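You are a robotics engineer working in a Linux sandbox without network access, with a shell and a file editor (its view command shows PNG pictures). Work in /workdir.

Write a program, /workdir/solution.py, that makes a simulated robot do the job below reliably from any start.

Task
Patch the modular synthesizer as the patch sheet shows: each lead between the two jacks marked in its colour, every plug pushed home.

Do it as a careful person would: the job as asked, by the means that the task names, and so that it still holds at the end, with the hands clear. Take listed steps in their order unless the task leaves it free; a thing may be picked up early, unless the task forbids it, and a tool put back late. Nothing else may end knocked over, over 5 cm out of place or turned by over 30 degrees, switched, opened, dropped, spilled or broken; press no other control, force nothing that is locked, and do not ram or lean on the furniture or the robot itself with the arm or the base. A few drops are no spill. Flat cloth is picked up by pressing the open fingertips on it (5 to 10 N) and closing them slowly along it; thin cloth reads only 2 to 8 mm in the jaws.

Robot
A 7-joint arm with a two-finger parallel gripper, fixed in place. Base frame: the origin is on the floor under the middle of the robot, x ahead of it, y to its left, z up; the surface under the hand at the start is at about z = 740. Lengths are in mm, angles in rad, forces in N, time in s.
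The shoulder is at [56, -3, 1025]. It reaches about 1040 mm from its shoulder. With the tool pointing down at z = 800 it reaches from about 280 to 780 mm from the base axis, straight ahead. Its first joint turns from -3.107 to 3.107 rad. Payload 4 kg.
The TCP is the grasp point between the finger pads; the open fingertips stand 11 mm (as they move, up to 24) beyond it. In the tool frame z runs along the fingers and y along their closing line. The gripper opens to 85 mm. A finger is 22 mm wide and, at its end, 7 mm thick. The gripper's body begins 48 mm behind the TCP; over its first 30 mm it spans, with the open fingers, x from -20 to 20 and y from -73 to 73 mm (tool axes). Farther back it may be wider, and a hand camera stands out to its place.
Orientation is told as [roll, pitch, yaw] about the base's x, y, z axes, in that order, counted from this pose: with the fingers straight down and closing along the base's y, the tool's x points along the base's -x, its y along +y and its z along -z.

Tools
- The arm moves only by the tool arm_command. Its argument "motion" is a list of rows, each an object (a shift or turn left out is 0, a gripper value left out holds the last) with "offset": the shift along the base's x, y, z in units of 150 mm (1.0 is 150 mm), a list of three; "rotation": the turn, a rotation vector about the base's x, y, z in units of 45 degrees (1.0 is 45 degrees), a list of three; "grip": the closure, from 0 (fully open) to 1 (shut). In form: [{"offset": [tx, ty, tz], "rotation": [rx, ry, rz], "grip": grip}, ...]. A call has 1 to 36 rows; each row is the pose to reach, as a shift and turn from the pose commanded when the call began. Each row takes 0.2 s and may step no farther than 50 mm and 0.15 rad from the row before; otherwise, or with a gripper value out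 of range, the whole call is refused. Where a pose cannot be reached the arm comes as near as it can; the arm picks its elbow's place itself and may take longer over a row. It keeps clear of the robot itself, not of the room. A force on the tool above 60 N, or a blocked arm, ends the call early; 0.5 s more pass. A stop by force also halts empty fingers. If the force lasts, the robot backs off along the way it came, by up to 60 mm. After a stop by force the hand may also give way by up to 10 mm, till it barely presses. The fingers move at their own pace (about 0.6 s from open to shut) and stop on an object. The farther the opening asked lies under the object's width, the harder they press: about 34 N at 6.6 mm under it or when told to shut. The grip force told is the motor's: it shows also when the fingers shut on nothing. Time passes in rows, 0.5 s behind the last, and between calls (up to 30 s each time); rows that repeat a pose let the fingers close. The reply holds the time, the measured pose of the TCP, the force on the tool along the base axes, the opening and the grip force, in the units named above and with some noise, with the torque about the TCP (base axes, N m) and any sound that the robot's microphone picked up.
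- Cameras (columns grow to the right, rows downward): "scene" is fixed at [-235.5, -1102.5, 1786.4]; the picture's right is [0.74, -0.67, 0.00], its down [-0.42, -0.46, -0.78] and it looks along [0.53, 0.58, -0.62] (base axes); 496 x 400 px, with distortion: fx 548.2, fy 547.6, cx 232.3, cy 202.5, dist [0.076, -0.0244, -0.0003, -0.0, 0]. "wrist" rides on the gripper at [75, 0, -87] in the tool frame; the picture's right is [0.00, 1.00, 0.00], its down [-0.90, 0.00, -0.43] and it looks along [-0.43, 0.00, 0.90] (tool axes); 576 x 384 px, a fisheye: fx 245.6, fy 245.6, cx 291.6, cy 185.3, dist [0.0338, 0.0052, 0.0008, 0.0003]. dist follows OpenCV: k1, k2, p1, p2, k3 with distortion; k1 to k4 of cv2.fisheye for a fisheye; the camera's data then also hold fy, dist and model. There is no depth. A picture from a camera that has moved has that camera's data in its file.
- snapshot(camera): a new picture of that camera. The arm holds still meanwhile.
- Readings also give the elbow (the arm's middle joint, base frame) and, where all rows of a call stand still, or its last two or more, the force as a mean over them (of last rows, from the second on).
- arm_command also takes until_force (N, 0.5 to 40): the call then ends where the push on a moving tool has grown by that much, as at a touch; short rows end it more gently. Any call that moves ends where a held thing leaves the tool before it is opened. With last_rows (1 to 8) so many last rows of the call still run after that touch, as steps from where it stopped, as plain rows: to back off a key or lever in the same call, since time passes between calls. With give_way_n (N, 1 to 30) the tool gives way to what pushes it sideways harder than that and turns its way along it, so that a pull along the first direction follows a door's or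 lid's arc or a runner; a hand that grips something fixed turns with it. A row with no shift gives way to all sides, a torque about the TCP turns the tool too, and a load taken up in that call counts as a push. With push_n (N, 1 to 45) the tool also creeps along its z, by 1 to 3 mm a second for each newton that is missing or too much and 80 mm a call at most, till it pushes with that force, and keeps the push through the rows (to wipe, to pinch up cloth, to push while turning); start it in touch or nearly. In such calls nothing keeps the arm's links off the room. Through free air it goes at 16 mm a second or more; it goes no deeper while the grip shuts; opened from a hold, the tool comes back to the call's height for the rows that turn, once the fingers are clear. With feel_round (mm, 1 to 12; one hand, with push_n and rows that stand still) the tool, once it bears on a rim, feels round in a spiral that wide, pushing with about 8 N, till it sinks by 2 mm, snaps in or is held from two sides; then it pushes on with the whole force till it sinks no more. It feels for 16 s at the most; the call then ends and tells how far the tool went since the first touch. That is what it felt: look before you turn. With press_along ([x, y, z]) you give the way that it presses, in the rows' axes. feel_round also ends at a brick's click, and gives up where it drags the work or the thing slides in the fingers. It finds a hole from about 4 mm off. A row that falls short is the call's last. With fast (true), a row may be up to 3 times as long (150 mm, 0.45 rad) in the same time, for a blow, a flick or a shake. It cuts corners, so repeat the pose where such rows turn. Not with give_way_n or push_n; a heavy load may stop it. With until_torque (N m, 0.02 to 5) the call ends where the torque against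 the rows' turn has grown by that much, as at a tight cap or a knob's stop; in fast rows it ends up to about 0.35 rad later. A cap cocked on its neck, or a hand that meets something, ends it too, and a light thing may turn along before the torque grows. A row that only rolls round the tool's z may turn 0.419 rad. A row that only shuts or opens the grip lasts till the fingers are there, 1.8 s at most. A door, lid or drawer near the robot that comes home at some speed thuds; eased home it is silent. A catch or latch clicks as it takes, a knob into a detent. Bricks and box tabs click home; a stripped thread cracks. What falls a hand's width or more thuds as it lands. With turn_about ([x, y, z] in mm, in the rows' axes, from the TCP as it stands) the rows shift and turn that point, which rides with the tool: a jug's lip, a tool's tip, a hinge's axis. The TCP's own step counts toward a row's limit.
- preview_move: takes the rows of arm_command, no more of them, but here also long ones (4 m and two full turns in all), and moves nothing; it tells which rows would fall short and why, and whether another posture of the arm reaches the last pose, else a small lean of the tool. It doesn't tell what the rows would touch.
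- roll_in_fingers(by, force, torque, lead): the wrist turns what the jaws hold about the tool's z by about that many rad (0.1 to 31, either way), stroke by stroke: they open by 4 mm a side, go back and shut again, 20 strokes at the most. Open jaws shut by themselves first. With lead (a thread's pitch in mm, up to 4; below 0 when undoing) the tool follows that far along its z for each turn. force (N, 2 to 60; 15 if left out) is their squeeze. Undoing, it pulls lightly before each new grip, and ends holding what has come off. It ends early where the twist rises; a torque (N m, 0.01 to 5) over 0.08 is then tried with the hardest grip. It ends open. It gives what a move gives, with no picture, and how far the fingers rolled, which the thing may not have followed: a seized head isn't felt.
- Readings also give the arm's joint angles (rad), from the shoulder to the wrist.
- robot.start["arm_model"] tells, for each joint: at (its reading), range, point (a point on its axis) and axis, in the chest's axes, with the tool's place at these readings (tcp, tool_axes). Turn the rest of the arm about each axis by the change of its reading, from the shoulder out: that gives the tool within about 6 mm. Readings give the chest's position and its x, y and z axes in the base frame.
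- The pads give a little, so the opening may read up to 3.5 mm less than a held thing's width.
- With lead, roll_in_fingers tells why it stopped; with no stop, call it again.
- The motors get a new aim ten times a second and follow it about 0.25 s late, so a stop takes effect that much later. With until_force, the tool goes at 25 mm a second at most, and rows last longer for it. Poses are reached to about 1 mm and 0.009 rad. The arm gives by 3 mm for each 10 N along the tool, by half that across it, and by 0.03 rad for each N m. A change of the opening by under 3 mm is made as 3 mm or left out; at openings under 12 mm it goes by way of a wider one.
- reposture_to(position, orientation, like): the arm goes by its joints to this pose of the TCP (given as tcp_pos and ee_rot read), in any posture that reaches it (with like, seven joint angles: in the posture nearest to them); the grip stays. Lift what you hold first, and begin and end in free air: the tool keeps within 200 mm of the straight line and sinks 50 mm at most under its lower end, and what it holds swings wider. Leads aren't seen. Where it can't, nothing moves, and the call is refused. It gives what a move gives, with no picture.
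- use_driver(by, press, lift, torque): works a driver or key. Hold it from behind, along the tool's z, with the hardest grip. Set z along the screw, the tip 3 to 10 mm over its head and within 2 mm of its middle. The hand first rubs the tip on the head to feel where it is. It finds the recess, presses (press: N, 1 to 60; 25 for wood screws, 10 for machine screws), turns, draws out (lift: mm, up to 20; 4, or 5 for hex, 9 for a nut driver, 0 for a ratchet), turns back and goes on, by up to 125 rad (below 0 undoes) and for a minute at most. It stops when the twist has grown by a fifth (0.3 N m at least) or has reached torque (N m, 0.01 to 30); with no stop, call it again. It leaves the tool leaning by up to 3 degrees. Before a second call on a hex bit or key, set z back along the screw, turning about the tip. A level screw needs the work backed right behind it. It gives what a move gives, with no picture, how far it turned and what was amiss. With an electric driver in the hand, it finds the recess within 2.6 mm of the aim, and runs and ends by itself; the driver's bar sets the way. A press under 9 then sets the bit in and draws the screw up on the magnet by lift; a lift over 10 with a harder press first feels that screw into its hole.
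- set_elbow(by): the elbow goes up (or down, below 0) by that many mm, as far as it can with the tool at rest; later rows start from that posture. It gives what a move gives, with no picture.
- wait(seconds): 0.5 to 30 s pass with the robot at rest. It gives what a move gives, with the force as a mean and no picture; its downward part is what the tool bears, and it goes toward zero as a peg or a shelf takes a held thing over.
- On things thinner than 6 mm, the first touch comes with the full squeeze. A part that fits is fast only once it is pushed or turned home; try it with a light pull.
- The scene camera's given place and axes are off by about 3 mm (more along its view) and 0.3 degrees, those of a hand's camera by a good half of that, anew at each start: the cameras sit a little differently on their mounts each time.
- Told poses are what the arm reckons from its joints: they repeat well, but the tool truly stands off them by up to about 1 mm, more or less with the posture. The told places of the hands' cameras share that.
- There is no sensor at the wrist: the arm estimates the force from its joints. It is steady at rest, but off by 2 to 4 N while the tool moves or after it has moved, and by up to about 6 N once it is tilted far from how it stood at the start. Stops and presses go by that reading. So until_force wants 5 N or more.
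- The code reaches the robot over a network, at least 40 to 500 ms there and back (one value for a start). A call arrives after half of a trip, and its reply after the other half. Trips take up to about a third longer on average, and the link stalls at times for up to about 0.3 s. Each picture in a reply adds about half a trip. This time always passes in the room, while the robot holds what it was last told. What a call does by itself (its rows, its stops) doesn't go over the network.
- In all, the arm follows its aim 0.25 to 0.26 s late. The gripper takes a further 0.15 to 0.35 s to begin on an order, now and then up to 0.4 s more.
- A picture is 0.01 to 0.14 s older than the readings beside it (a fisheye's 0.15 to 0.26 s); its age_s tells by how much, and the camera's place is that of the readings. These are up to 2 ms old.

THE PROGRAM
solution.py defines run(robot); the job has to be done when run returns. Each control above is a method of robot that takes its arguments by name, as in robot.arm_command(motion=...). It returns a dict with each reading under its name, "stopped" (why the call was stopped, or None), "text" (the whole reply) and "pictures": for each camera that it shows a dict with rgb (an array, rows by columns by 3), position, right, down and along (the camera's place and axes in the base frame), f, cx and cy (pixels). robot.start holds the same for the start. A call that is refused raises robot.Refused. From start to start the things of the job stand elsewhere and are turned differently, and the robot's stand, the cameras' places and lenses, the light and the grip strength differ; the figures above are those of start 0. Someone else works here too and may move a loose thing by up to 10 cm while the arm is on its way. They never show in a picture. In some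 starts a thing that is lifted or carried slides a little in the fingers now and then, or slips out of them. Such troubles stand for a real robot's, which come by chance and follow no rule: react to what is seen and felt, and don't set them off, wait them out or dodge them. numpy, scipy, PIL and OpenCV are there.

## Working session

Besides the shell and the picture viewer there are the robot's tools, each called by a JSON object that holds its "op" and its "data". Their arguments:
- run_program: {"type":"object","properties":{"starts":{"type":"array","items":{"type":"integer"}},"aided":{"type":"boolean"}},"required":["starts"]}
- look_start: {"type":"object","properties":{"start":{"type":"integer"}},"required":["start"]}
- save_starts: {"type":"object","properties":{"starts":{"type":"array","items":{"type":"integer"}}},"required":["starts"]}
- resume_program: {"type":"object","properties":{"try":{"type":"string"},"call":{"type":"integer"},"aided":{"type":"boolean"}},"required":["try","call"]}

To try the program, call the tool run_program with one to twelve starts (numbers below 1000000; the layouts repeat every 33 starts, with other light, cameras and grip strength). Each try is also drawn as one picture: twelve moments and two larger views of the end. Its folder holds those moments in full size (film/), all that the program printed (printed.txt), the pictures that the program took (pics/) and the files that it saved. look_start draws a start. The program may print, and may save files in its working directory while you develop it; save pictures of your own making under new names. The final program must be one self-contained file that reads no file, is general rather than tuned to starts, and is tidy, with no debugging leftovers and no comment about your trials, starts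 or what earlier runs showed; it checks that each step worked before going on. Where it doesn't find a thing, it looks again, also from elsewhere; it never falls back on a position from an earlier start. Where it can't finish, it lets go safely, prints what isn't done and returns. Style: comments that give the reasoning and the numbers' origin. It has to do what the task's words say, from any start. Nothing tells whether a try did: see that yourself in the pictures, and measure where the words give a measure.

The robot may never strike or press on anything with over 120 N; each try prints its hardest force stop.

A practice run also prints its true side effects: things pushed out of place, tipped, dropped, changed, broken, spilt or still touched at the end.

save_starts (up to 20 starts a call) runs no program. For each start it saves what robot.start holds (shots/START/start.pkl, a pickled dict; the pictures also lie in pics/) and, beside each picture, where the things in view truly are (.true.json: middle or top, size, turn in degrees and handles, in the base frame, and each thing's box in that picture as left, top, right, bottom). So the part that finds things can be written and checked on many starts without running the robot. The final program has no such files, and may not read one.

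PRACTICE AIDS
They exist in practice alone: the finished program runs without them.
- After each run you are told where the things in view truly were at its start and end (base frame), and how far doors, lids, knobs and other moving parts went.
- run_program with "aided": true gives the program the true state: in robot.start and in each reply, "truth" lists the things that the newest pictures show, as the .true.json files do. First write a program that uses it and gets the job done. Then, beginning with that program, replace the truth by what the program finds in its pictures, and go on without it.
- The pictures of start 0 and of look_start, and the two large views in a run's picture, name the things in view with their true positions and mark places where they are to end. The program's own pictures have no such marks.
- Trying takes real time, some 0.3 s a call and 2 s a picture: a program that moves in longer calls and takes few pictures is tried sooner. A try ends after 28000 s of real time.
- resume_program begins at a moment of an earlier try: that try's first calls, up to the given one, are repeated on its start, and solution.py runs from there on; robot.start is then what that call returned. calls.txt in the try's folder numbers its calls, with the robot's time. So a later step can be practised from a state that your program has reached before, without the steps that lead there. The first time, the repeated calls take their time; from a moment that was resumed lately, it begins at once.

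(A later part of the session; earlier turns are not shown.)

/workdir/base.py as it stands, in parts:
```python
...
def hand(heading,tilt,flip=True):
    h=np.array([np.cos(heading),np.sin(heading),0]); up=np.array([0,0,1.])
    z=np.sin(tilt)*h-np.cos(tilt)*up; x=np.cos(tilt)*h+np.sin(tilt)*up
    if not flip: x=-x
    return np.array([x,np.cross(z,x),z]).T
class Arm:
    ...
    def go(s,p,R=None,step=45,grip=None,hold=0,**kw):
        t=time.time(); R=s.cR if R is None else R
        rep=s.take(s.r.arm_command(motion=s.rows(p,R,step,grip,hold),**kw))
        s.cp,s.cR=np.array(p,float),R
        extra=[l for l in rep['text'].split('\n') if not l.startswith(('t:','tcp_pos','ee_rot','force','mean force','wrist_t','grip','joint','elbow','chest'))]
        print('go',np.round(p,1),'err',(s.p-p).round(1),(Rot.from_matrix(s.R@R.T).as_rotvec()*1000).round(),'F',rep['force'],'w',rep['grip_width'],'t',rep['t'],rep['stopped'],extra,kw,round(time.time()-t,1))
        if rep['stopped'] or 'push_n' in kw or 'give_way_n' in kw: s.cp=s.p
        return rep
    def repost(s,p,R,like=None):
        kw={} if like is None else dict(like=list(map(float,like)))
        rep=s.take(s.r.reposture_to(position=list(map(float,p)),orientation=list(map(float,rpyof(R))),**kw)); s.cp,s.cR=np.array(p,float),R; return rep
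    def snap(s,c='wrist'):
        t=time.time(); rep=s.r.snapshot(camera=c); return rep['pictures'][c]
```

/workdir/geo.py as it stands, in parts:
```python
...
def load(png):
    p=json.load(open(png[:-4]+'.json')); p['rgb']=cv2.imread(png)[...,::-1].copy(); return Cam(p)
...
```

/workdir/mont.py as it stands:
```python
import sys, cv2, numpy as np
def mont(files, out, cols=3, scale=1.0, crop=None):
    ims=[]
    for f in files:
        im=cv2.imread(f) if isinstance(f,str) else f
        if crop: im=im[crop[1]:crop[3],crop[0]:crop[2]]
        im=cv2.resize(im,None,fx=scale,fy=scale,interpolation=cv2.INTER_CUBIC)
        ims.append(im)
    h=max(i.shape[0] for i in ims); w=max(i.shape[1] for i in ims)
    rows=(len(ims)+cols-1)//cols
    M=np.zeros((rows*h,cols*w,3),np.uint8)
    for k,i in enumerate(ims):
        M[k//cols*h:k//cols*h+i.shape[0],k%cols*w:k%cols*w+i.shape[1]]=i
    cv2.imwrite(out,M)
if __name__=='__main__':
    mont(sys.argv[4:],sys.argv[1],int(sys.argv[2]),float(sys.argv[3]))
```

View /workdir/runs/006_start26/film.png

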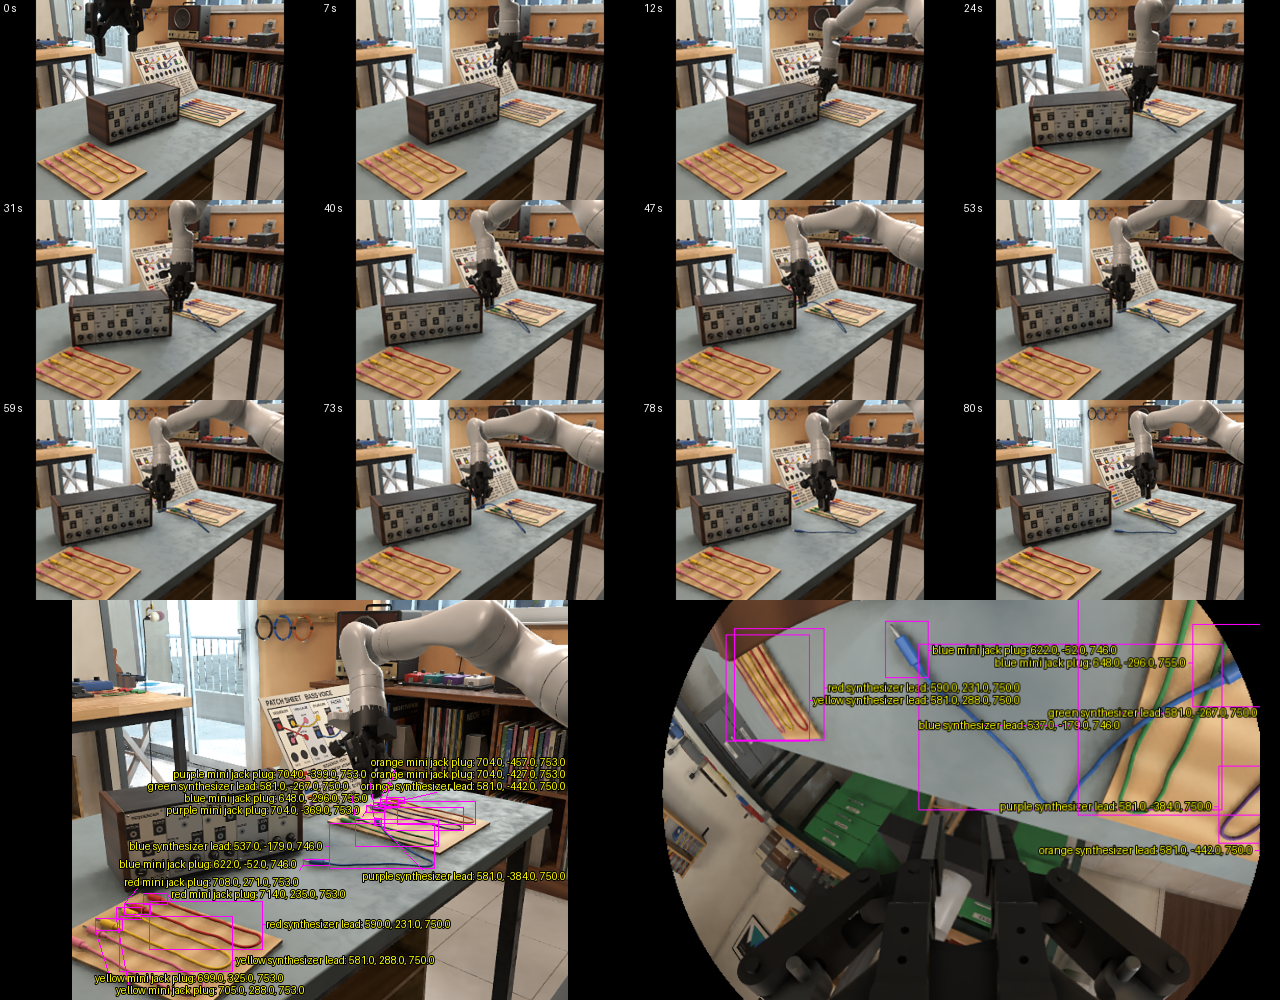

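```bash
cd /workdir && python3 - <<'E'
s=open('base.py').read()
s=s.replace("""        print('go',np.round(p,1),'err',(s.p-p).round(1),(Rot.from_matrix(s.R@R.T).as_rotvec()*1000).round(),'F',rep['force'],'w',rep['grip_width'],'t',rep['t'],rep['stopped'],extra,kw,round(time.time()-t,1))
        if rep['stopped'] or 'push_n' in kw or 'give_way_n' in kw: s.cp=s.p
""","""        if extra: print('    ',extra)
        if rep['stopped'] and 'until_force' not in kw: raise SystemExit
        if rep['stopped'] or 'push_n' in kw or 'give_way_n' in kw: s.cp,s.cR=s.p,s.R
""")
open('base.py','w').write(s)
E
cat base.py > solution.py; cat >> solution.py <<'E'
def run(robot):
    a=Arm(robot); D=np.radians; up=np.array([0,0,1.])
    a.repost([600,-200,950],hand(0,0),like=[0,0.4,0,1.5,0,1.2,0])
    H=D(-8.54); n=np.array([np.cos(H),np.sin(H),0]); r=np.array([np.sin(H),-np.cos(H),0])
    O=np.array([660,-38,0])-12.49*n-13.8*r
    jack=lambda k:O+r*k*64/3+up*(842.5 if k%2 else 808.5)
    T=D(10); REACH=20.3
    def tcp(G,R): return np.asarray(G,float)-R[:,2]*REACH
    G=np.array([704+25-29.5,-311,753.5]); R=hand(0,T)
    a.go(a.cp+[90,-110,0],R)
    a.go(tcp(G+up*30,R),R,grip=1-25/85,hold=0)
    a.go(tcp(G,R),R,step=15)
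    a.go(a.cp,R,grip=1)
    a.go(a.cp+up*160,R,step=35)
    R=hand(H,T); J=jack(2)
    a.go(tcp(J-n*90+up*105,R),R,step=35); a.snap()
    P=lambda d,y=0,z=0:tcp(J+n*(d-29.5)+r*y+up*z,R)
    a.go(P(-15,0,60),R,step=35);a.go(P(-5),R,step=35); a.go(a.cp)
    def rep_(s=''): 
        e=a.p-P(0); print('  ',s,'at',np.round([e@n,e@r,e[2]],1),'F',np.round([np.dot(a.rep['force'],v) for v in (n,r,up)],1),'rot',(Rot.from_matrix(a.R@R.T).as_rotvec()*1000).round(),a.rep['t'])
    for y,z in ((0,0),(1.5,0),(-1.5,0),(0,1.5),(0,-1.5),(2.5,0),(0,2.5)):
        print('offset',y,z)
        a.go(P(-3,y,z),R,hold=2); rep_('pre')
        a.go(P(18,y,z),R,step=2,hold=2,until_force=19); rep_('in')
        a.go(P(-4,y,z),R,step=8); 
    a.snap()
    a.go(P(-3,2.5,-2),R); rep_()
    a.go(a.cp,push_n=18,feel_round=4,press_along=list(map(float,n))); rep_()
    a.go(a.cp); rep_()
    a.go(a.cp,grip=1-20/85); rep_()
    a.go(a.cp-R[:,2]*40,R,step=20)
    a.go(a.cp-n*110,R,step=40,hold=1); a.snap()
    a.go(a.cp+up*60,R)
    a.go([620,-230,920],R,hold=1); a.snap()
E
```

```text
(no output)
```

{"op": "run_program", "data": {"starts": [26]}}

```text
start 26: the program ran to its end; ended at 60 s after 35 calls; force stops 0; side effects: modular blue a is still touched; picture: runs/007_start26/film.png
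truly, at the start (base frame, mm): red synthesizer lead middle [581.0, 207.0, 750.0]; red mini jack plug middle [704.0, 222.0, 753.0], turned -90.0 degrees; red mini jack plug middle [704.0, 192.0, 753.0], turned -90.0 degrees; orange synthesizer lead middle [581.0, -442.0, 750.0]; orange mini jack plug middle [704.0, -427.0, 753.0], turned -90.0 degrees; orange mini jack plug middle [704.0, -457.0, 753.0], turned -90.0 degrees; blue synthesizer lead middle [581.0, -326.0, 750.0]; blue mini jack plug middle [704.0, -311.0, 753.0], turned -90.0 degrees; blue mini jack plug middle [704.0, -341.0, 753.0], turned -90.0 degrees; purple synthesizer lead middle [581.0, -384.0, 750.0]; purple mini jack plug middle [704.0, -369.0, 753.0], turned -90.0 degrees; purple mini jack plug middle [704.0, -399.0, 753.0], turned -90.0 degrees; yellow synthesizer lead middle [581.0, 265.0, 750.0]; yellow mini jack plug middle [704.0, 280.0, 753.0], turned -90.0 degrees; yellow mini jack plug middle [704.0, 250.0, 753.0], turned -90.0 degrees; green synthesizer lead middle [581.0, -268.0, 750.0]
truly, at the end (base frame, mm): red synthesizer lead middle [581.0, 207.0, 750.0]; red mini jack plug middle [704.0, 222.0, 753.0], turned -90.0 degrees; red mini jack plug middle [704.0, 192.0, 753.0], turned -90.0 degrees; orange synthesizer lead middle [581.0, -442.0, 750.0]; orange mini jack plug middle [704.0, -427.0, 753.0], turned -90.0 degrees; orange mini jack plug middle [704.0, -457.0, 753.0], turned -90.0 degrees; blue synthesizer lead middle [553.0, -144.0, 778.0]; blue mini jack plug middle [632.0, -62.0, 811.0], turned -98.0 degrees; blue mini jack plug middle [648.0, -292.0, 754.0], turned 44.0 degrees; purple synthesizer lead middle [581.0, -384.0, 750.0]; purple mini jack plug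 middle [704.0, -369.0, 753.0], turned -90.0 degrees; purple mini jack plug middle [704.0, -399.0, 753.0], turned -90.0 degrees; yellow synthesizer lead middle [581.0, 265.0, 750.0]; yellow mini jack plug middle [704.0, 280.0, 753.0], turned -90.0 degrees; yellow mini jack plug middle [704.0, 250.0, 753.0], turned -90.0 degrees; green synthesizer lead middle [580.0, -265.0, 750.0]
offset 0 0
   pre at [-3.2  0.4  0.2] F [ 1.5  0.1 -2.4] rot [5. 1. 3.] 20.4
     ["stopped in row 8: the force on the tool changed by as much as was asked; the commanded pose now lies on the row's line, as far along as the tool got"]
   in at [-0.1 -0.2  0.6] F [ 0.4 -1.9 -0.6] rot [3. 8. 3.] 22.6
offset 1.5 0
   pre at [-3.2  1.3 -0.9] F [ 3.1  1.3 -2.2] rot [-6. -6. -5.] 24.6
     ["stopped in row 8: the force on the tool changed by as much as was asked; the commanded pose now lies on the row's line, as far along as the tool got"]
   in at [-0.8  1.9 -1. ] F [ 0.  -1.7  0.2] rot [-2.  4. -7.] 26.7
offset -1.5 0
   pre at [-2.2 -1.4  0.1] F [ 0.8  1.9 -1.1] rot [-5. -8.  2.] 28.7
     ["stopped in row 8: the force on the tool changed by as much as was asked; the commanded pose now lies on the row's line, as far along as the tool got"]
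   in at [ 0.2 -1.4  0.6] F [ 0.6 -0.1 -3. ] rot [-3. -3. -0.] 30.9
offset 0 1.5
   pre at [-1.6 -0.5  1.7] F [ 2.2 -0.6 -1.6] rot [ 2. -8. -1.] 32.8
     ['heard: snap']
   in at [13.2 -0.8  1.8] F [-9.7 -1.4  2.1] rot [5. 3. 3.] 36.0
     ['heard: pop']
offset 0 -1.5
   pre at [-2.6 -0.5 -1.8] F [ 2.5  1.8 -0.6] rot [ 3. -9.  1.] 38.4
     ["stopped in row 7: the force on the tool changed by as much as was asked; the commanded pose now lies on the row's line, as far along as the tool got"]
   in at [-0.6 -0.7 -2.1] F [ 2.4  0.4 -1.7] rot [ 5. -0.  2.] 40.4
offset 2.5 0
   pre at [-2.2  2.5  0.5] F [ 2.5  2.5 -2.2] rot [-1. -5.  2.] 42.4
     ["stopped in row 8: the force on the tool changed by as much as was asked; the commanded pose now lies on the row's line, as far along as the tool got"]
   in at [-0.6  2.4 -0.1] F [ 1.2  0.6 -0.9] rot [1. 6. 0.] 44.6
offset 0 2.5
   pre at [-2.  -0.2  3.4] F [ 2.1 -0.4 -1.7] rot [ -5. -14.   2.] 46.5
     ['heard: snap']
   in at [13.1 -0.9  1.8] F [-8.3 -0.9 -0.3] rot [-2.  2.  4.] 49.7
     ['heard: pop']
    at [-2.3  2.4 -1.9] F [ 2.9  3.5 -0.7] rot [ -6. -12.   2.] 51.8
     ['the tool went since the first touch: [15.4, 1.5, 4.6]', 'heard: snap', 'stopped in row 1: it sank and bears again, or is held from two sides; the commanded pose is now the measured one']
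```

```bash
cd /workdir; for d in $(ls -d runs/* | tail -1); do echo $d; cat $d/printed.txt | cut -c1-250; python3 mont.py v/a.png 2 1.1 $(ls $d/pics/*.png | tail -n +3); done
```

```text
runs/007_start26
offset 0 0
   pre at [-3.2  0.4  0.2] F [ 1.5  0.1 -2.4] rot [5. 1. 3.] 20.4
     ["stopped in row 8: the force on the tool changed by as much as was asked; the commanded pose now lies on the row's line, as far along as the tool got"]
   in at [-0.1 -0.2  0.6] F [ 0.4 -1.9 -0.6] rot [3. 8. 3.] 22.6
offset 1.5 0
   pre at [-3.2  1.3 -0.9] F [ 3.1  1.3 -2.2] rot [-6. -6. -5.] 24.6
     ["stopped in row 8: the force on the tool changed by as much as was asked; the commanded pose now lies on the row's line, as far along as the tool got"]
   in at [-0.8  1.9 -1. ] F [ 0.  -1.7  0.2] rot [-2.  4. -7.] 26.7
offset -1.5 0
   pre at [-2.2 -1.4  0.1] F [ 0.8  1.9 -1.1] rot [-5. -8.  2.] 28.7
     ["stopped in row 8: the force on the tool changed by as much as was asked; the commanded pose now lies on the row's line, as far along as the tool got"]
   in at [ 0.2 -1.4  0.6] F [ 0.6 -0.1 -3. ] rot [-3. -3. -0.] 30.9
offset 0 1.5
   pre at [-1.6 -0.5  1.7] F [ 2.2 -0.6 -1.6] rot [ 2. -8. -1.] 32.8
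     ['heard: snap']
   in at [13.2 -0.8  1.8] F [-9.7 -1.4  2.1] rot [5. 3. 3.] 36.0
     ['heard: pop']
offset 0 -1.5
   pre at [-2.6 -0.5 -1.8] F [ 2.5  1.8 -0.6] rot [ 3. -9.  1.] 38.4
     ["stopped in row 7: the force on the tool changed by as much as was asked; the commanded pose now lies on the row's line, as far along as the tool got"]
   in at [-0.6 -0.7 -2.1] F [ 2.4  0.4 -1.7] rot [ 5. -0.  2.] 40.4
offset 2.5 0
   pre at [-2.2  2.5  0.5] F [ 2.5  2.5 -2.2] rot [-1. -5.  2.] 42.4
     ["stopped in row 8: the force on the tool changed by as much as was asked; the commanded pose now lies on the row's line, as far along as the tool got"]
   in at [-0.6  2.4 -0.1] F [ 1.2  0.6 -0.9] rot [1. 6. 0.] 44.6
offset 0 2.5
   pre at [-2.  -0.2  3.4] F [ 2.1 -0.4 -1.7] rot [ -5. -14.   2.] 46.5
     ['heard: snap']
   in at [13.1 -0.9  1.8] F [-8.3 -0.9 -0.3] rot [-2.  2.  4.] 49.7
     ['heard: pop']
    at [-2.3  2.4 -1.9] F [ 2.9  3.5 -0.7] rot [ -6. -12.   2.] 51.8
     ['the tool went since the first touch: [15.4, 1.5, 4.6]', 'heard: snap', 'stopped in row 1: it sank and bears again, or is held from two sides; the commanded pose is now the measured one']
```

View /workdir/v/a.png

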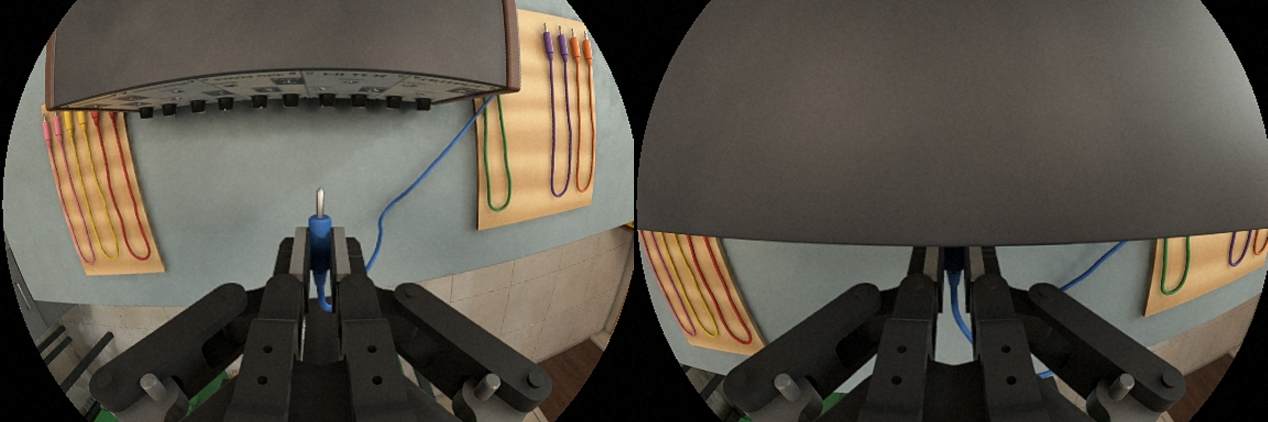

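```bash
cd /workdir && mkdir -p src && cat > src/a_head.py <<'E'
import numpy as np
import cv2
from scipy.optimize import least_squares, linear_sum_assignment
from scipy.spatial.transform import Rotation

UP = np.array([0.0, 0.0, 1.0])
rad = np.radians

# ---- Dimensions (mm), measured in rectified hand-camera pictures ----------
TABLE_Z, BOARD_Z = 740.0, 748.0
PIN, BARREL, BOOT = 14.0, 28.0, 8.0     # a plug's three parts, from its tip
PLUG_R = 5.5
LEAD = 400.0                            # cable between the two plugs
# Five 64 mm modules; the 15 jacks zigzag between two rows. Jack k (-7..7) is
# k pitches right of the panel's middle, odd ones in the upper row.
JACKS = range(-7, 8)
PITCH = 64.0 / 3
LOW_Z, HIGH_Z, KNOB_Z, CASE_TOP = 810.5, 844.5, 778.0, 885.2
OUTPUT_JACKS = (-7, -6, -5, -2, 0, 1, 4, 7)     # these sit on black labels
CASE_HALF, CASE_DEPTH = 171.0, 150.0


def unit(heading):
    return np.array([np.cos(heading), np.sin(heading), 0.0])


def wrap(angle):
    return (angle + np.pi) % (2 * np.pi) - np.pi


def jack_z(k):
    return HIGH_Z if k % 2 else LOW_Z


def blur(image, sigma, sigma_y=0):
    return cv2.GaussianBlur(image, (0, 0), sigma, sigmaY=sigma_y)


def sample(image, xy, border=cv2.BORDER_CONSTANT):
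    """Bilinear look-up at an array of points whose last axis is (x, y)."""
    xy = np.asarray(xy, np.float32)
    flat = xy.reshape(-1, 2)
    count = len(flat)
    grid = np.resize(flat, (-(-count // 1024), 1024, 2))   # remap limits its sides
    values = cv2.remap(image, grid, None, cv2.INTER_LINEAR, borderMode=border)
    depth = image.shape[2:]
    return values.reshape((-1,) + depth)[:count].reshape(xy.shape[:-1] + depth)


E
cat > src/b_view.py <<'E'
# ---- Pictures ---------------------------------------------------------------
class View:
    """One picture with its lens model and a mask of the pixels that show the room."""

    def __init__(self, picture, opening=85.0):
        self.rgb = np.asarray(picture["rgb"], np.float32)
        self.pos = np.array(picture["position"], float)
        axes = np.array([picture["right"], picture["down"], picture["along"]], float).T
        u, _, vt = np.linalg.svd(axes)
        self.axes = u @ vt
        self.focal = np.array([picture["f"], picture.get("fy", picture["f"])])
        self.centre = np.array([picture["cx"], picture["cy"]])
        self.fisheye = picture.get("model") == "fisheye"
        # The scene lens's tangential terms stay under 0.2 px and are left out.
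        dist = np.array(picture.get("dist", np.zeros(5)), float)
        self.radial = dist[:4] if self.fisheye else np.array([dist[0], dist[1], dist[4], 0])
        self.grey = np.log(self.rgb.mean(2) + 12)
        rows, cols = self.grey.shape
        self.grid = np.dstack(np.meshgrid(np.arange(cols), np.arange(rows))).astype(float)
        self.clear = np.ones((rows, cols), np.uint8)
        if self.fisheye:
            self.clear[np.linalg.norm(self.grid - self.centre, axis=2) > 1.1 * self.focal[0]] = 0
            self.tool_axes = self.axes @ CAMERA_AXES.T
            self.tcp = self.pos - self.tool_axes @ CAMERA_AT
            for corners in finger_parts(opening):
                outline = self.pixel(self.tcp + corners @ self.tool_axes.T)
                cv2.fillConvexPoly(self.clear, cv2.convexHull(outline.round().astype(np.int32)), 0)
            self.clear = cv2.erode(self.clear, np.ones((7, 7), np.uint8))

    def _stretch(self, r):
        k, r2 = self.radial, r * r
        return 1 + r2 * (k[0] + r2 * (k[1] + r2 * (k[2] + r2 * k[3])))

    def pixel(self, points):
        q = (np.asarray(points, float) - self.pos) @ self.axes
        side = np.hypot(q[..., 0], q[..., 1]) + 1e-9
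        angle = np.arctan2(side, q[..., 2])
        r = angle if self.fisheye else np.tan(np.minimum(angle, 0.9))
        return self.centre + self.focal * q[..., :2] * (r * self._stretch(r) / side)[..., None]

    def ray(self, pixels):
        flat = (np.asarray(pixels, float) - self.centre) / self.focal
        seen = np.linalg.norm(flat, axis=-1) + 1e-9
        r = seen
        for _ in range(6):
            r = seen / self._stretch(r)
        angle = r if self.fisheye else np.arctan(r)
        q = np.concatenate([flat * (np.sin(angle) / seen)[..., None], np.cos(angle)[..., None]], -1)
        return q @ self.axes.T

    def on_level(self, pixels, z):
        ray = self.ray(pixels)
        return self.pos + ray * ((z - self.pos[2]) / np.minimum(ray[..., 2], -1e-3))[..., None]

    def sees(self, points):
        return sample(self.clear, self.pixel(points)) > 0


E
cat > src/a2_hand.py <<'E'
# ---- The hand's shape (tool frame) ------------------------------------------
CAMERA_AT = np.array([75.0, 0.0, -87.0])
CAMERA_AXES = np.array([[0, 1, 0], [-0.9026, 0, -0.4305], [-0.4305, 0, 0.9026]]).T
FINGERTIP = 24.5        # beyond the TCP, at openings under 30 mm


def finger_parts(opening):
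    """Corners of the convex parts of both fingers and the palm.

    The outlines are those of a parallel linkage with 57 mm links, checked
    against the hand's own image in its camera."""
    gap = opening / 2
    swing = np.arcsin((gap - 4.6) / 57.1)
    tip = FINGERTIP - 57.1 * (1 - np.cos(swing))
    elbow = (30.6 + 31.8 * np.cos(0.59 - swing), -83 + 31.8 * np.sin(0.59 - swing))
    outlines = [
        (11.0, [(gap, tip), (gap + 7, tip), (gap + 13, tip - 30), (gap + 13, tip - 44), (gap, tip - 38)]),
        (13.5, [(gap + 3, tip - 42), (gap + 14, tip - 38), (gap + 31, tip - 46), (gap + 31, tip - 57),
                (gap + 3, tip - 51)]),
        (13.5, [(gap + 21, tip - 54), (gap + 31, tip - 46), (elbow[0] + 6, elbow[1] + 4),
                (elbow[0] + 6, elbow[1] - 6), (elbow[0] - 6, elbow[1] - 6)]),
        (19.5, [(gap + 2, tip - 40), (gap + 14, tip - 40), (19, -76), (6, -76)]),
        (19.5, [(0, -62), (30, -66), (elbow[0], elbow[1]), (37, -92), (0, -92)])]
    return [np.array([(x, side * y, z) for x in (-half, half) for y, z in outline])
            for half, outline in outlines for side in (-1, 1)]


E
cat > src/c_case.py <<'E'
# ---- Finding the synthesizer --------------------------------------------------
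class Upright:
    """Frame of an upright or leaning face: u to the right, d out of it, v up along it."""

    def __init__(self, x, y, heading, lean=0.0):
        self.xy, self.heading, self.lean = np.array([x, y]), heading, lean
        self.inward = unit(heading)
        self.right = unit(heading - np.pi / 2)
        slope = np.cos(lean) * UP + np.sin(lean) * self.inward
        self.axes = np.array([self.right, np.cross(self.right, slope), slope])
        # v counts so that it equals the height z on an upright face.
        self.origin = np.array([x, y, TABLE_Z]) - TABLE_Z * slope

    def point(self, u, d, v):
        return self.origin + np.stack(np.broadcast_arrays(u, d, v), -1) @ self.axes

    def local(self, points):
        return (np.asarray(points) - self.origin) @ self.axes.T

    def jack(self, k):
        return self.point(k * PITCH, 0, jack_z(k))


class Drawing:
    """A flat print as relative brightness, two pixels to the millimetre."""

    def __init__(self, half_width, bottom, top, shade):
        self.left, self.top = -half_width, top
        self.image = np.full((round(2 * (top - bottom)), round(4 * half_width)), shade, np.float32)
        self.u, self.v = np.meshgrid(self.left + (np.arange(self.image.shape[1]) + 0.5) / 2,
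                                     top - (np.arange(self.image.shape[0]) + 0.5) / 2)

    def _paint(self, inside, shade):
        cover = np.clip(0.5 + 2 * inside, 0, 1)
        self.image += (cover * (shade - self.image)).astype(np.float32)

    def box(self, u, v, half_width, half_height, shade):
        self._paint(np.minimum(half_width - abs(self.u - u), half_height - abs(self.v - v)), shade)

    def disc(self, u, v, radius, shade):
        self._paint(radius - np.hypot(self.u - u, self.v - v), shade)

    def index(self, u, v):
        return np.stack([2 * (u - self.left) - 0.5, 2 * (self.top - v) - 0.5], -1)


def draw_panel():
    """The front panel; lettering is drawn as bars of its mean shade."""
    panel = Drawing(CASE_HALF, 745, CASE_TOP + 8, 0.45)
    panel.box(0, 815, 160, CASE_TOP - 815, 0.22)
    for module, title in enumerate((22, 22, 22, 19, 22)):
        u, shade = 64 * (module - 2), 0.82 if module % 2 else 1.0
        panel.box(u, 816.6, 31.7, 64.2, shade)
        panel.box(u, 871.3, title, 2.7 if module < 3 else 3.7, 0.62 * shade)
        for side in (-15, 15):
            panel.disc(u + side, KNOB_Z, 10, 0.2)
    for k in JACKS:
        u, z = k * PITCH, jack_z(k)
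        if k in OUTPUT_JACKS:
            panel.box(u, z + 4.1, 10.3, 13.4, 0.24)
        panel.box(u, z + 12.2, 9, 2.2, 0.5 if k in OUTPUT_JACKS else 0.6)
        panel.disc(u, z, 5.4, 0.75)
        panel.disc(u, z, 2.7, 0.2)
    return panel


def sweep(view, drawing, headings, distances, lean=0.0, cell=4.0):
    """Best match of a drawing that stands on the table, as (correlation, frame).

    For every heading and distance from the base, the picture is laid onto that
    plane and the drawing is slid along it."""
    focal, size = view.focal[0], 900
    lens = np.array([[focal, 0, size / 2], [0, focal, size / 2], [0, 0, 1]])
    x, y = np.meshgrid(np.arange(size), np.arange(size))
    where = view.pixel(view.pos + np.dstack([x, y, np.ones_like(x)]) @ (view.axes @ np.linalg.inv(lens)).T)
    clear = view.clear.astype(np.float32)
    detail = blur(view.grey, 0.8) - blur(view.grey * clear, 9) / (blur(clear, 9) + 1e-3)
    pinhole = sample(detail * clear, where)
    small = cv2.resize(np.log(blur(drawing.image, cell)), None, fx=0.5 / cell, fy=0.5 / cell,
                       interpolation=cv2.INTER_AREA)
    small -= blur(small, 5)
    span, best = 700.0, (-1.0, None)
    for heading in headings:
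        for distance in distances:
            face = Upright(*(distance * unit(heading))[:2], heading, lean)
            corner = face.point(-span + cell / 2, 0, drawing.top - cell / 2)
            to_picture = lens @ view.axes.T @ np.column_stack(
                [cell * face.axes[0], -cell * face.axes[2], corner - view.pos])
            if face.local(view.pos)[1] < 20:
                continue
            strip = cv2.warpPerspective(pinhole, to_picture, (int(2 * span / cell), len(small)),
                                        flags=cv2.INTER_LINEAR | cv2.WARP_INVERSE_MAP)
            strip[:, to_picture[2, 0] * np.arange(strip.shape[1]) + to_picture[2, 2] < 20] = 0
            strip[::2] += 0.02      # keeps the correlation of blank stretches near zero
            scores = cv2.matchTemplate(strip, small, cv2.TM_CCOEFF_NORMED)[0]
            at = int(scores.argmax())
            if scores[at] > best[0]:
                middle = face.point(-span + at * cell - drawing.left, 0, TABLE_Z)
                best = (float(scores[at]), Upright(middle[0], middle[1], heading, lean))
    return best


def align(view, drawing, face, half_width, bottom, top, usable=None, blurs=(3.0, 1.5, 0.7)):
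    """Refine a face's place from one picture; returns (correlation, frame).

    A free shift in height takes up the error of the camera's mounting."""
    rays = view.ray(view.grid)
    state = np.zeros(4)

    def moved(p):
        return Upright(*(face.xy + p[0] * face.right[:2] + p[1] * face.inward[:2]),
                       face.heading + p[2] / 150, face.lean)

    def hits(p, rays):
        frame = moved(p)
        eye, along = frame.local(view.pos + p[3] * UP), rays @ frame.axes.T
        reach = -eye[1] / np.minimum(along[..., 1], -1e-3)
        return eye[0] + reach * along[..., 0], eye[2] + reach * along[..., 2]

    score = 0.0
    for sigma in blurs:
        u, v = hits(state, rays)
        inside = (abs(u) < half_width) & (v > bottom) & (v < top) & (view.clear > 0)
        if usable is not None:
            inside &= usable
        if inside.sum() < 600:
            return 0.0, face
        # Blur the drawing as the lens and our own smoothing blur the picture.
        spread = np.hypot(sigma, 0.8)
        steps = [np.median(np.hypot(*np.gradient(c))[inside]) for c in (u, v)]
        model = blur(np.log(blur(drawing.image, 1.6 * steps[0], 1.6 * steps[1])),
                     2 * sigma * steps[0], 2 * sigma * steps[1])
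        thin = slice(None, None, max(1, int(inside.sum() * spread / 6000)))
        seen, used = blur(view.grey, sigma)[inside][thin], rays[inside][thin]
        a, b = u[inside][thin] / half_width, (v[inside][thin] - bottom) / (top - bottom)
        light = np.linalg.qr(np.column_stack([a ** i * b ** j for i in range(5) for j in range(2)]))[0]
        seen = seen - light @ (light.T @ seen)

        def expected(p):
            shade = sample(model, drawing.index(*hits(p, used)), cv2.BORDER_REPLICATE)
            return shade - light @ (light.T @ shade)

        def misfit(p):
            shade = expected(p)
            gain = max(shade @ seen / (shade @ shade + 1e-9), 0.3)
            return np.append(seen - gain * shade, 0.05 * p[3])

        def slopes(p):
            return np.column_stack([misfit(p + h) - misfit(p - h) for h in 0.25 * np.eye(4)]) / 0.5

        state = least_squares(misfit, state, slopes, loss="soft_l1", f_scale=0.1, max_nfev=12, xtol=1e-3).x
        score = float(np.corrcoef(expected(state), seen)[0, 1])
    align.state = state
    return score, moved(state)


PANEL = draw_panel()


E
cat > lib.py <<'E'
import glob,pickle,json,time,os
exec(''.join(open(f).read() for f in sorted(glob.glob('/workdir/src/*.py'))))
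def loadpic(png):
    p=json.load(open(png[:-4]+'.json')); p['rgb']=cv2.imread(png)[...,::-1].copy(); return p
def save(f,im): cv2.imwrite(f,np.ascontiguousarray(np.clip(im,0,255).astype(np.uint8)[...,::-1]) if im.ndim==3 else np.clip(im,0,255).astype(np.uint8))
from mont import mont
np.set_printoptions(suppress=True,precision=2,linewidth=200)
E
cat > t1.py <<'E'
from lib import *
ims=[]
for f,w in (('runs/005_start26/pics/004_wrist.png',25),('runs/007_start26/pics/'+sorted(os.listdir('runs/007_start26/pics'))[5],10.3),('runs/004_start26/pics/033_wrist.png',85)):
    if not os.path.exists(f): f=sorted(glob.glob('runs/005_start26/pics/*wrist.png'))[1]
    v=View(loadpic(f),w); im=cv2.resize(np.clip(v.rgb*1.8,0,255).astype(np.uint8),None,fx=2,fy=2,interpolation=cv2.INTER_CUBIC)
    for c in finger_parts(w):
        q=v.pixel(v.tcp+c@v.tool_axes.T)*2+.5
        cv2.polylines(im,[q[len(q)//2:].round().astype(np.int32)],True,(0,255,0),1)
    ims.append(im[380:,:,::-1])
mont(ims,'v/a.png',1)
res={}
for s in range(33):
    t=time.time()
    v=View(loadpic(f'shots/{s}/pics/000_scene.png'))
    sc,f=sweep(v,PANEL,rad(np.arange(-75,76,3)),np.arange(330,850,5)); t1=time.time()-t
    s2,g=align(v,PANEL,f,165,792,886,blurs=(1.5,.7))
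    w=View(loadpic(f'shots/{s}/pics/000_wrist.png'))
    s3,h=align(w,PANEL,g,165,792,886,blurs=(1.5,.7))
    P=[]
    for c in ('scene','wrist'):
        P+=[(t['name'][:3],t['centre']) for t in json.load(open(f'shots/{s}/pics/000_{c}.true.json'))['things'] if 'plug' in t['name']]
    red=sorted({tuple(g.local(np.array(c,float))[:2].round()) for n,c in P if n=='red'})
    blu=sorted({tuple(g.local(np.array(c,float))[:2].round()) for n,c in P if n=='blu'})
    print(s,round(sc,2),round(s2,2),round(s3,2),g.xy.round(),round(np.degrees(g.heading),1),(h.xy-g.xy).round(1),'r',round(np.hypot(g.xy[0]-60,g.xy[1])),'red',np.array(red[-1:]),'green',np.array(blu[0])-[58,0],round(t1,1))
    res[s]=(*g.xy,g.heading)
pickle.dump(res,open('cases.pkl','wb'))
E
python3 t1.py
```

```text
Traceback (most recent call last):
  File "/workdir/t1.py", line 1, in <module>
    from lib import *
  File "/workdir/lib.py", line 2, in <module>
    exec(''.join(open(f).read() for f in sorted(glob.glob('/workdir/src/*.py'))))
    ~~~~^^^^^^^^^^^^^^^^^^^^^^^^^^^^^^^^^^^^^^^^^^^^^^^^^^^^^^^^^^^^^^^^^^^^^^^^^
  File "<string>", line 2, in <module>
NameError: name 'np' is not defined
```

View /workdir/v/a.png

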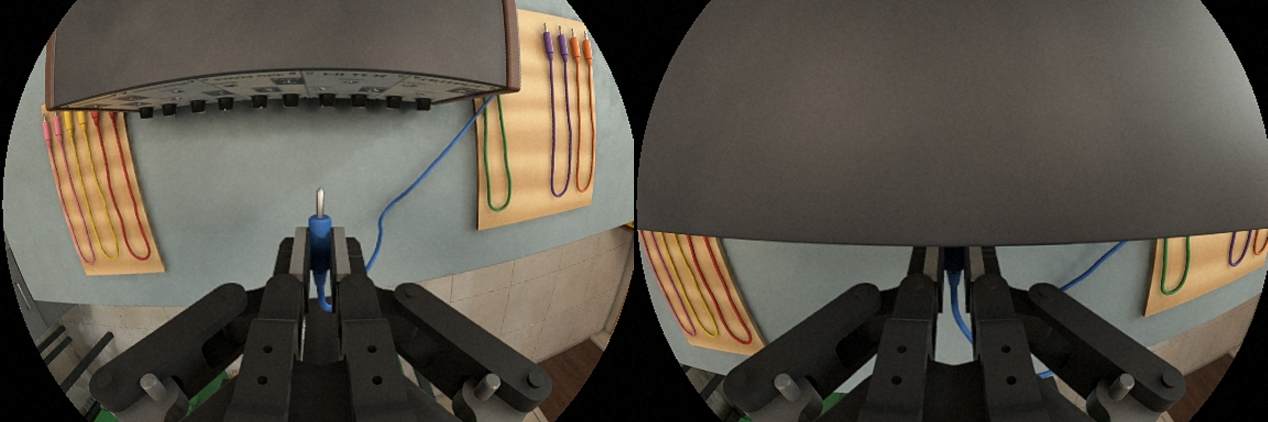

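```bash
cd /workdir && mv src/a_head.py src/a1_head.py && python3 t1.py
```

```text
0 0.47 0.88 0.95 [ 494. -113.] 0.8 [-5.1 -1.2] r 448 red [[-205.  -13.]] green [240.  -6.] 2.9
1 0.74 0.95 0.94 [ 366. -325.] -47.1 [ 0.4 -1.7] r 446 red [[-216.  -57.]] green [231. -49.] 2.4
2 0.44 0.94 0.95 [ 507. -416.] -45.4 [ 6.7 -6.4] r 611 red [[-228.  -36.]] green [215. -62.] 3.2
3 0.56 0.95 0.94 [402. 361.] 47.0 [-8.5 -1.3] r 497 red [[-219.  -72.]] green [222. -34.] 1.6
4 0.57 0.94 0.95 [ 362. -328.] -42.4 [-2.1 -7. ] r 446 red [[-215.  -76.]] green [226. -29.] 1.4
5 0.64 0.95 0.95 [ 347. -448.] -42.5 [-6.5  3. ] r 532 red [[-214.   -1.]] green [231.  21.] 2.4
6 0.78 0.93 0.96 [ 435. -358.] -38.6 [-9.7 -3.5] r 518 red [[-232.  -69.]] green [210. -14.] 1.7
7 0.77 0.95 0.95 [537. -39.] 4.8 [3.2 5. ] r 479 red [[-225.  -86.]] green [216. -22.] 3.1
8 0.65 0.93 0.92 [ 377. -396.] -43.9 [-4.5 -2.9] r 508 red [[-205.  -61.]] green [239. -48.] 2.1
9 0.79 0.94 0.96 [342. 429.] 48.6 [-4.6  3.3] r 513 red [[-227.  -64.]] green [217. -42.] 2.6
10 0.82 0.92 0.96 [ 385. -351.] -42.8 [-1.2 -2.2] r 478 red [[-216.  -46.]] green [229. -22.] 2.0
11 0.58 0.93 0.87 [497. 127.] -10.0 [ 0.9 -0.7] r 455 red [[-250.  -20.]] green [ 216. -107.] 2.6
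12 0.71 0.95 0.94 [ 291. -397.] -42.0 [3.9 1.3] r 459 red [[-213.  -78.]] green [231. -61.] 1.9
13 0.79 0.95 0.9 [490.  34.] -4.2 [ 3.8 -6.8] r 432 red [[-209.  -47.]] green [232. -85.] 2.5
14 0.51 0.9 0.92 [ 449. -217.] 1.4 [-2.9  2.4] r 445 red [[-207.  -60.]] green [234. -37.] 3.3
15 0.52 0.94 0.91 [ 430. -262.] -46.8 [-2.1  3. ] r 454 red [[-226.  -57.]] green [219. -73.] 2.8
16 0.54 0.93 0.97 [494. 397.] 47.4 [-0.4 -4.2] r 588 red [[-209.  -33.]] green [232. -14.] 3.5
17 0.84 0.93 0.96 [ 506. -411.] -42.2 [ 5.3 -8.7] r 606 red [[-217.  -71.]] green [222. -43.] 1.6
18 0.73 0.93 0.95 [ 592. -108.] 1.4 [ 4.7 -8. ] r 543 red [[-199.  -17.]] green [246.  -5.] 2.1
19 0.48 0.68 0.96 [ 359. -339.] -44.1 [2.6 4.8] r 452 red [[-247.  -54.]] green [218. -56.] 2.1
20 0.5 0.92 0.93 [ 491. -170.] -2.2 [-0.8 -0.6] r 463 red [[-214.  -55.]] green [230. -74.] 2.0
21 0.83 0.95 0.94 [ 443. -335.] -53.0 [ 1.6 -6.5] r 509 red [[-222.  -22.]] green [219. -93.] 1.7
22 0.72 0.93 0.91 [512. 115.] -0.7 [0.3 3.1] r 466 red [[-217.  -31.]] green [217. -45.] 2.4
23 0.77 0.94 0.95 [529. -72.] -2.7 [0.2 2.7] r 475 red [[-211.  -15.]] green [228. -13.] 2.9
24 0.8 0.94 0.95 [ 434. -347.] -43.4 [2.1 2.1] r 510 red [[-228.  -48.]] green [213. -34.] 1.5
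25 0.72 0.95 0.95 [ 366. -340.] -45.4 [ 4.1 -1.3] r 458 red [[-225.  -53.]] green [220. -63.] 1.9
26 0.82 0.93 0.94 [645. -21.] -8.2 [ 2.2 -3. ] r 586 red [[-219.  -28.]] green [ 221. -100.] 2.4
27 0.85 0.94 0.96 [ 438. -269.] -44.9 [ 4.9 -4.7] r 464 red [[-216.  -54.]] green [222. -45.] 1.7
28 0.65 0.95 0.94 [ 449. -340.] -45.3 [-2.3 -8.7] r 517 red [[-216.  -45.]] green [227. -54.] 2.5
29 0.84 0.94 0.95 [578.  30.] 0.5 [-9.7  0.3] r 519 red [[-211.  -28.]] green [231. -32.] 3.0
30 0.61 0.95 0.95 [510.  27.] 3.3 [-1.8 -2.3] r 451 red [[-212.  -56.]] green [231. -17.] 3.0
31 0.3 0.89 0.89 [ 466. -217.] -1.8 [-2.6  2.6] r 461 red [[-210.  -31.]] green [233. -61.] 2.3
32 0.25 0.87 0.95 [ 454. -211.] -7.0 [-4.4 -4.5] r 447 red [[-207.  -14.]] green [234. -86.] 2.5
```

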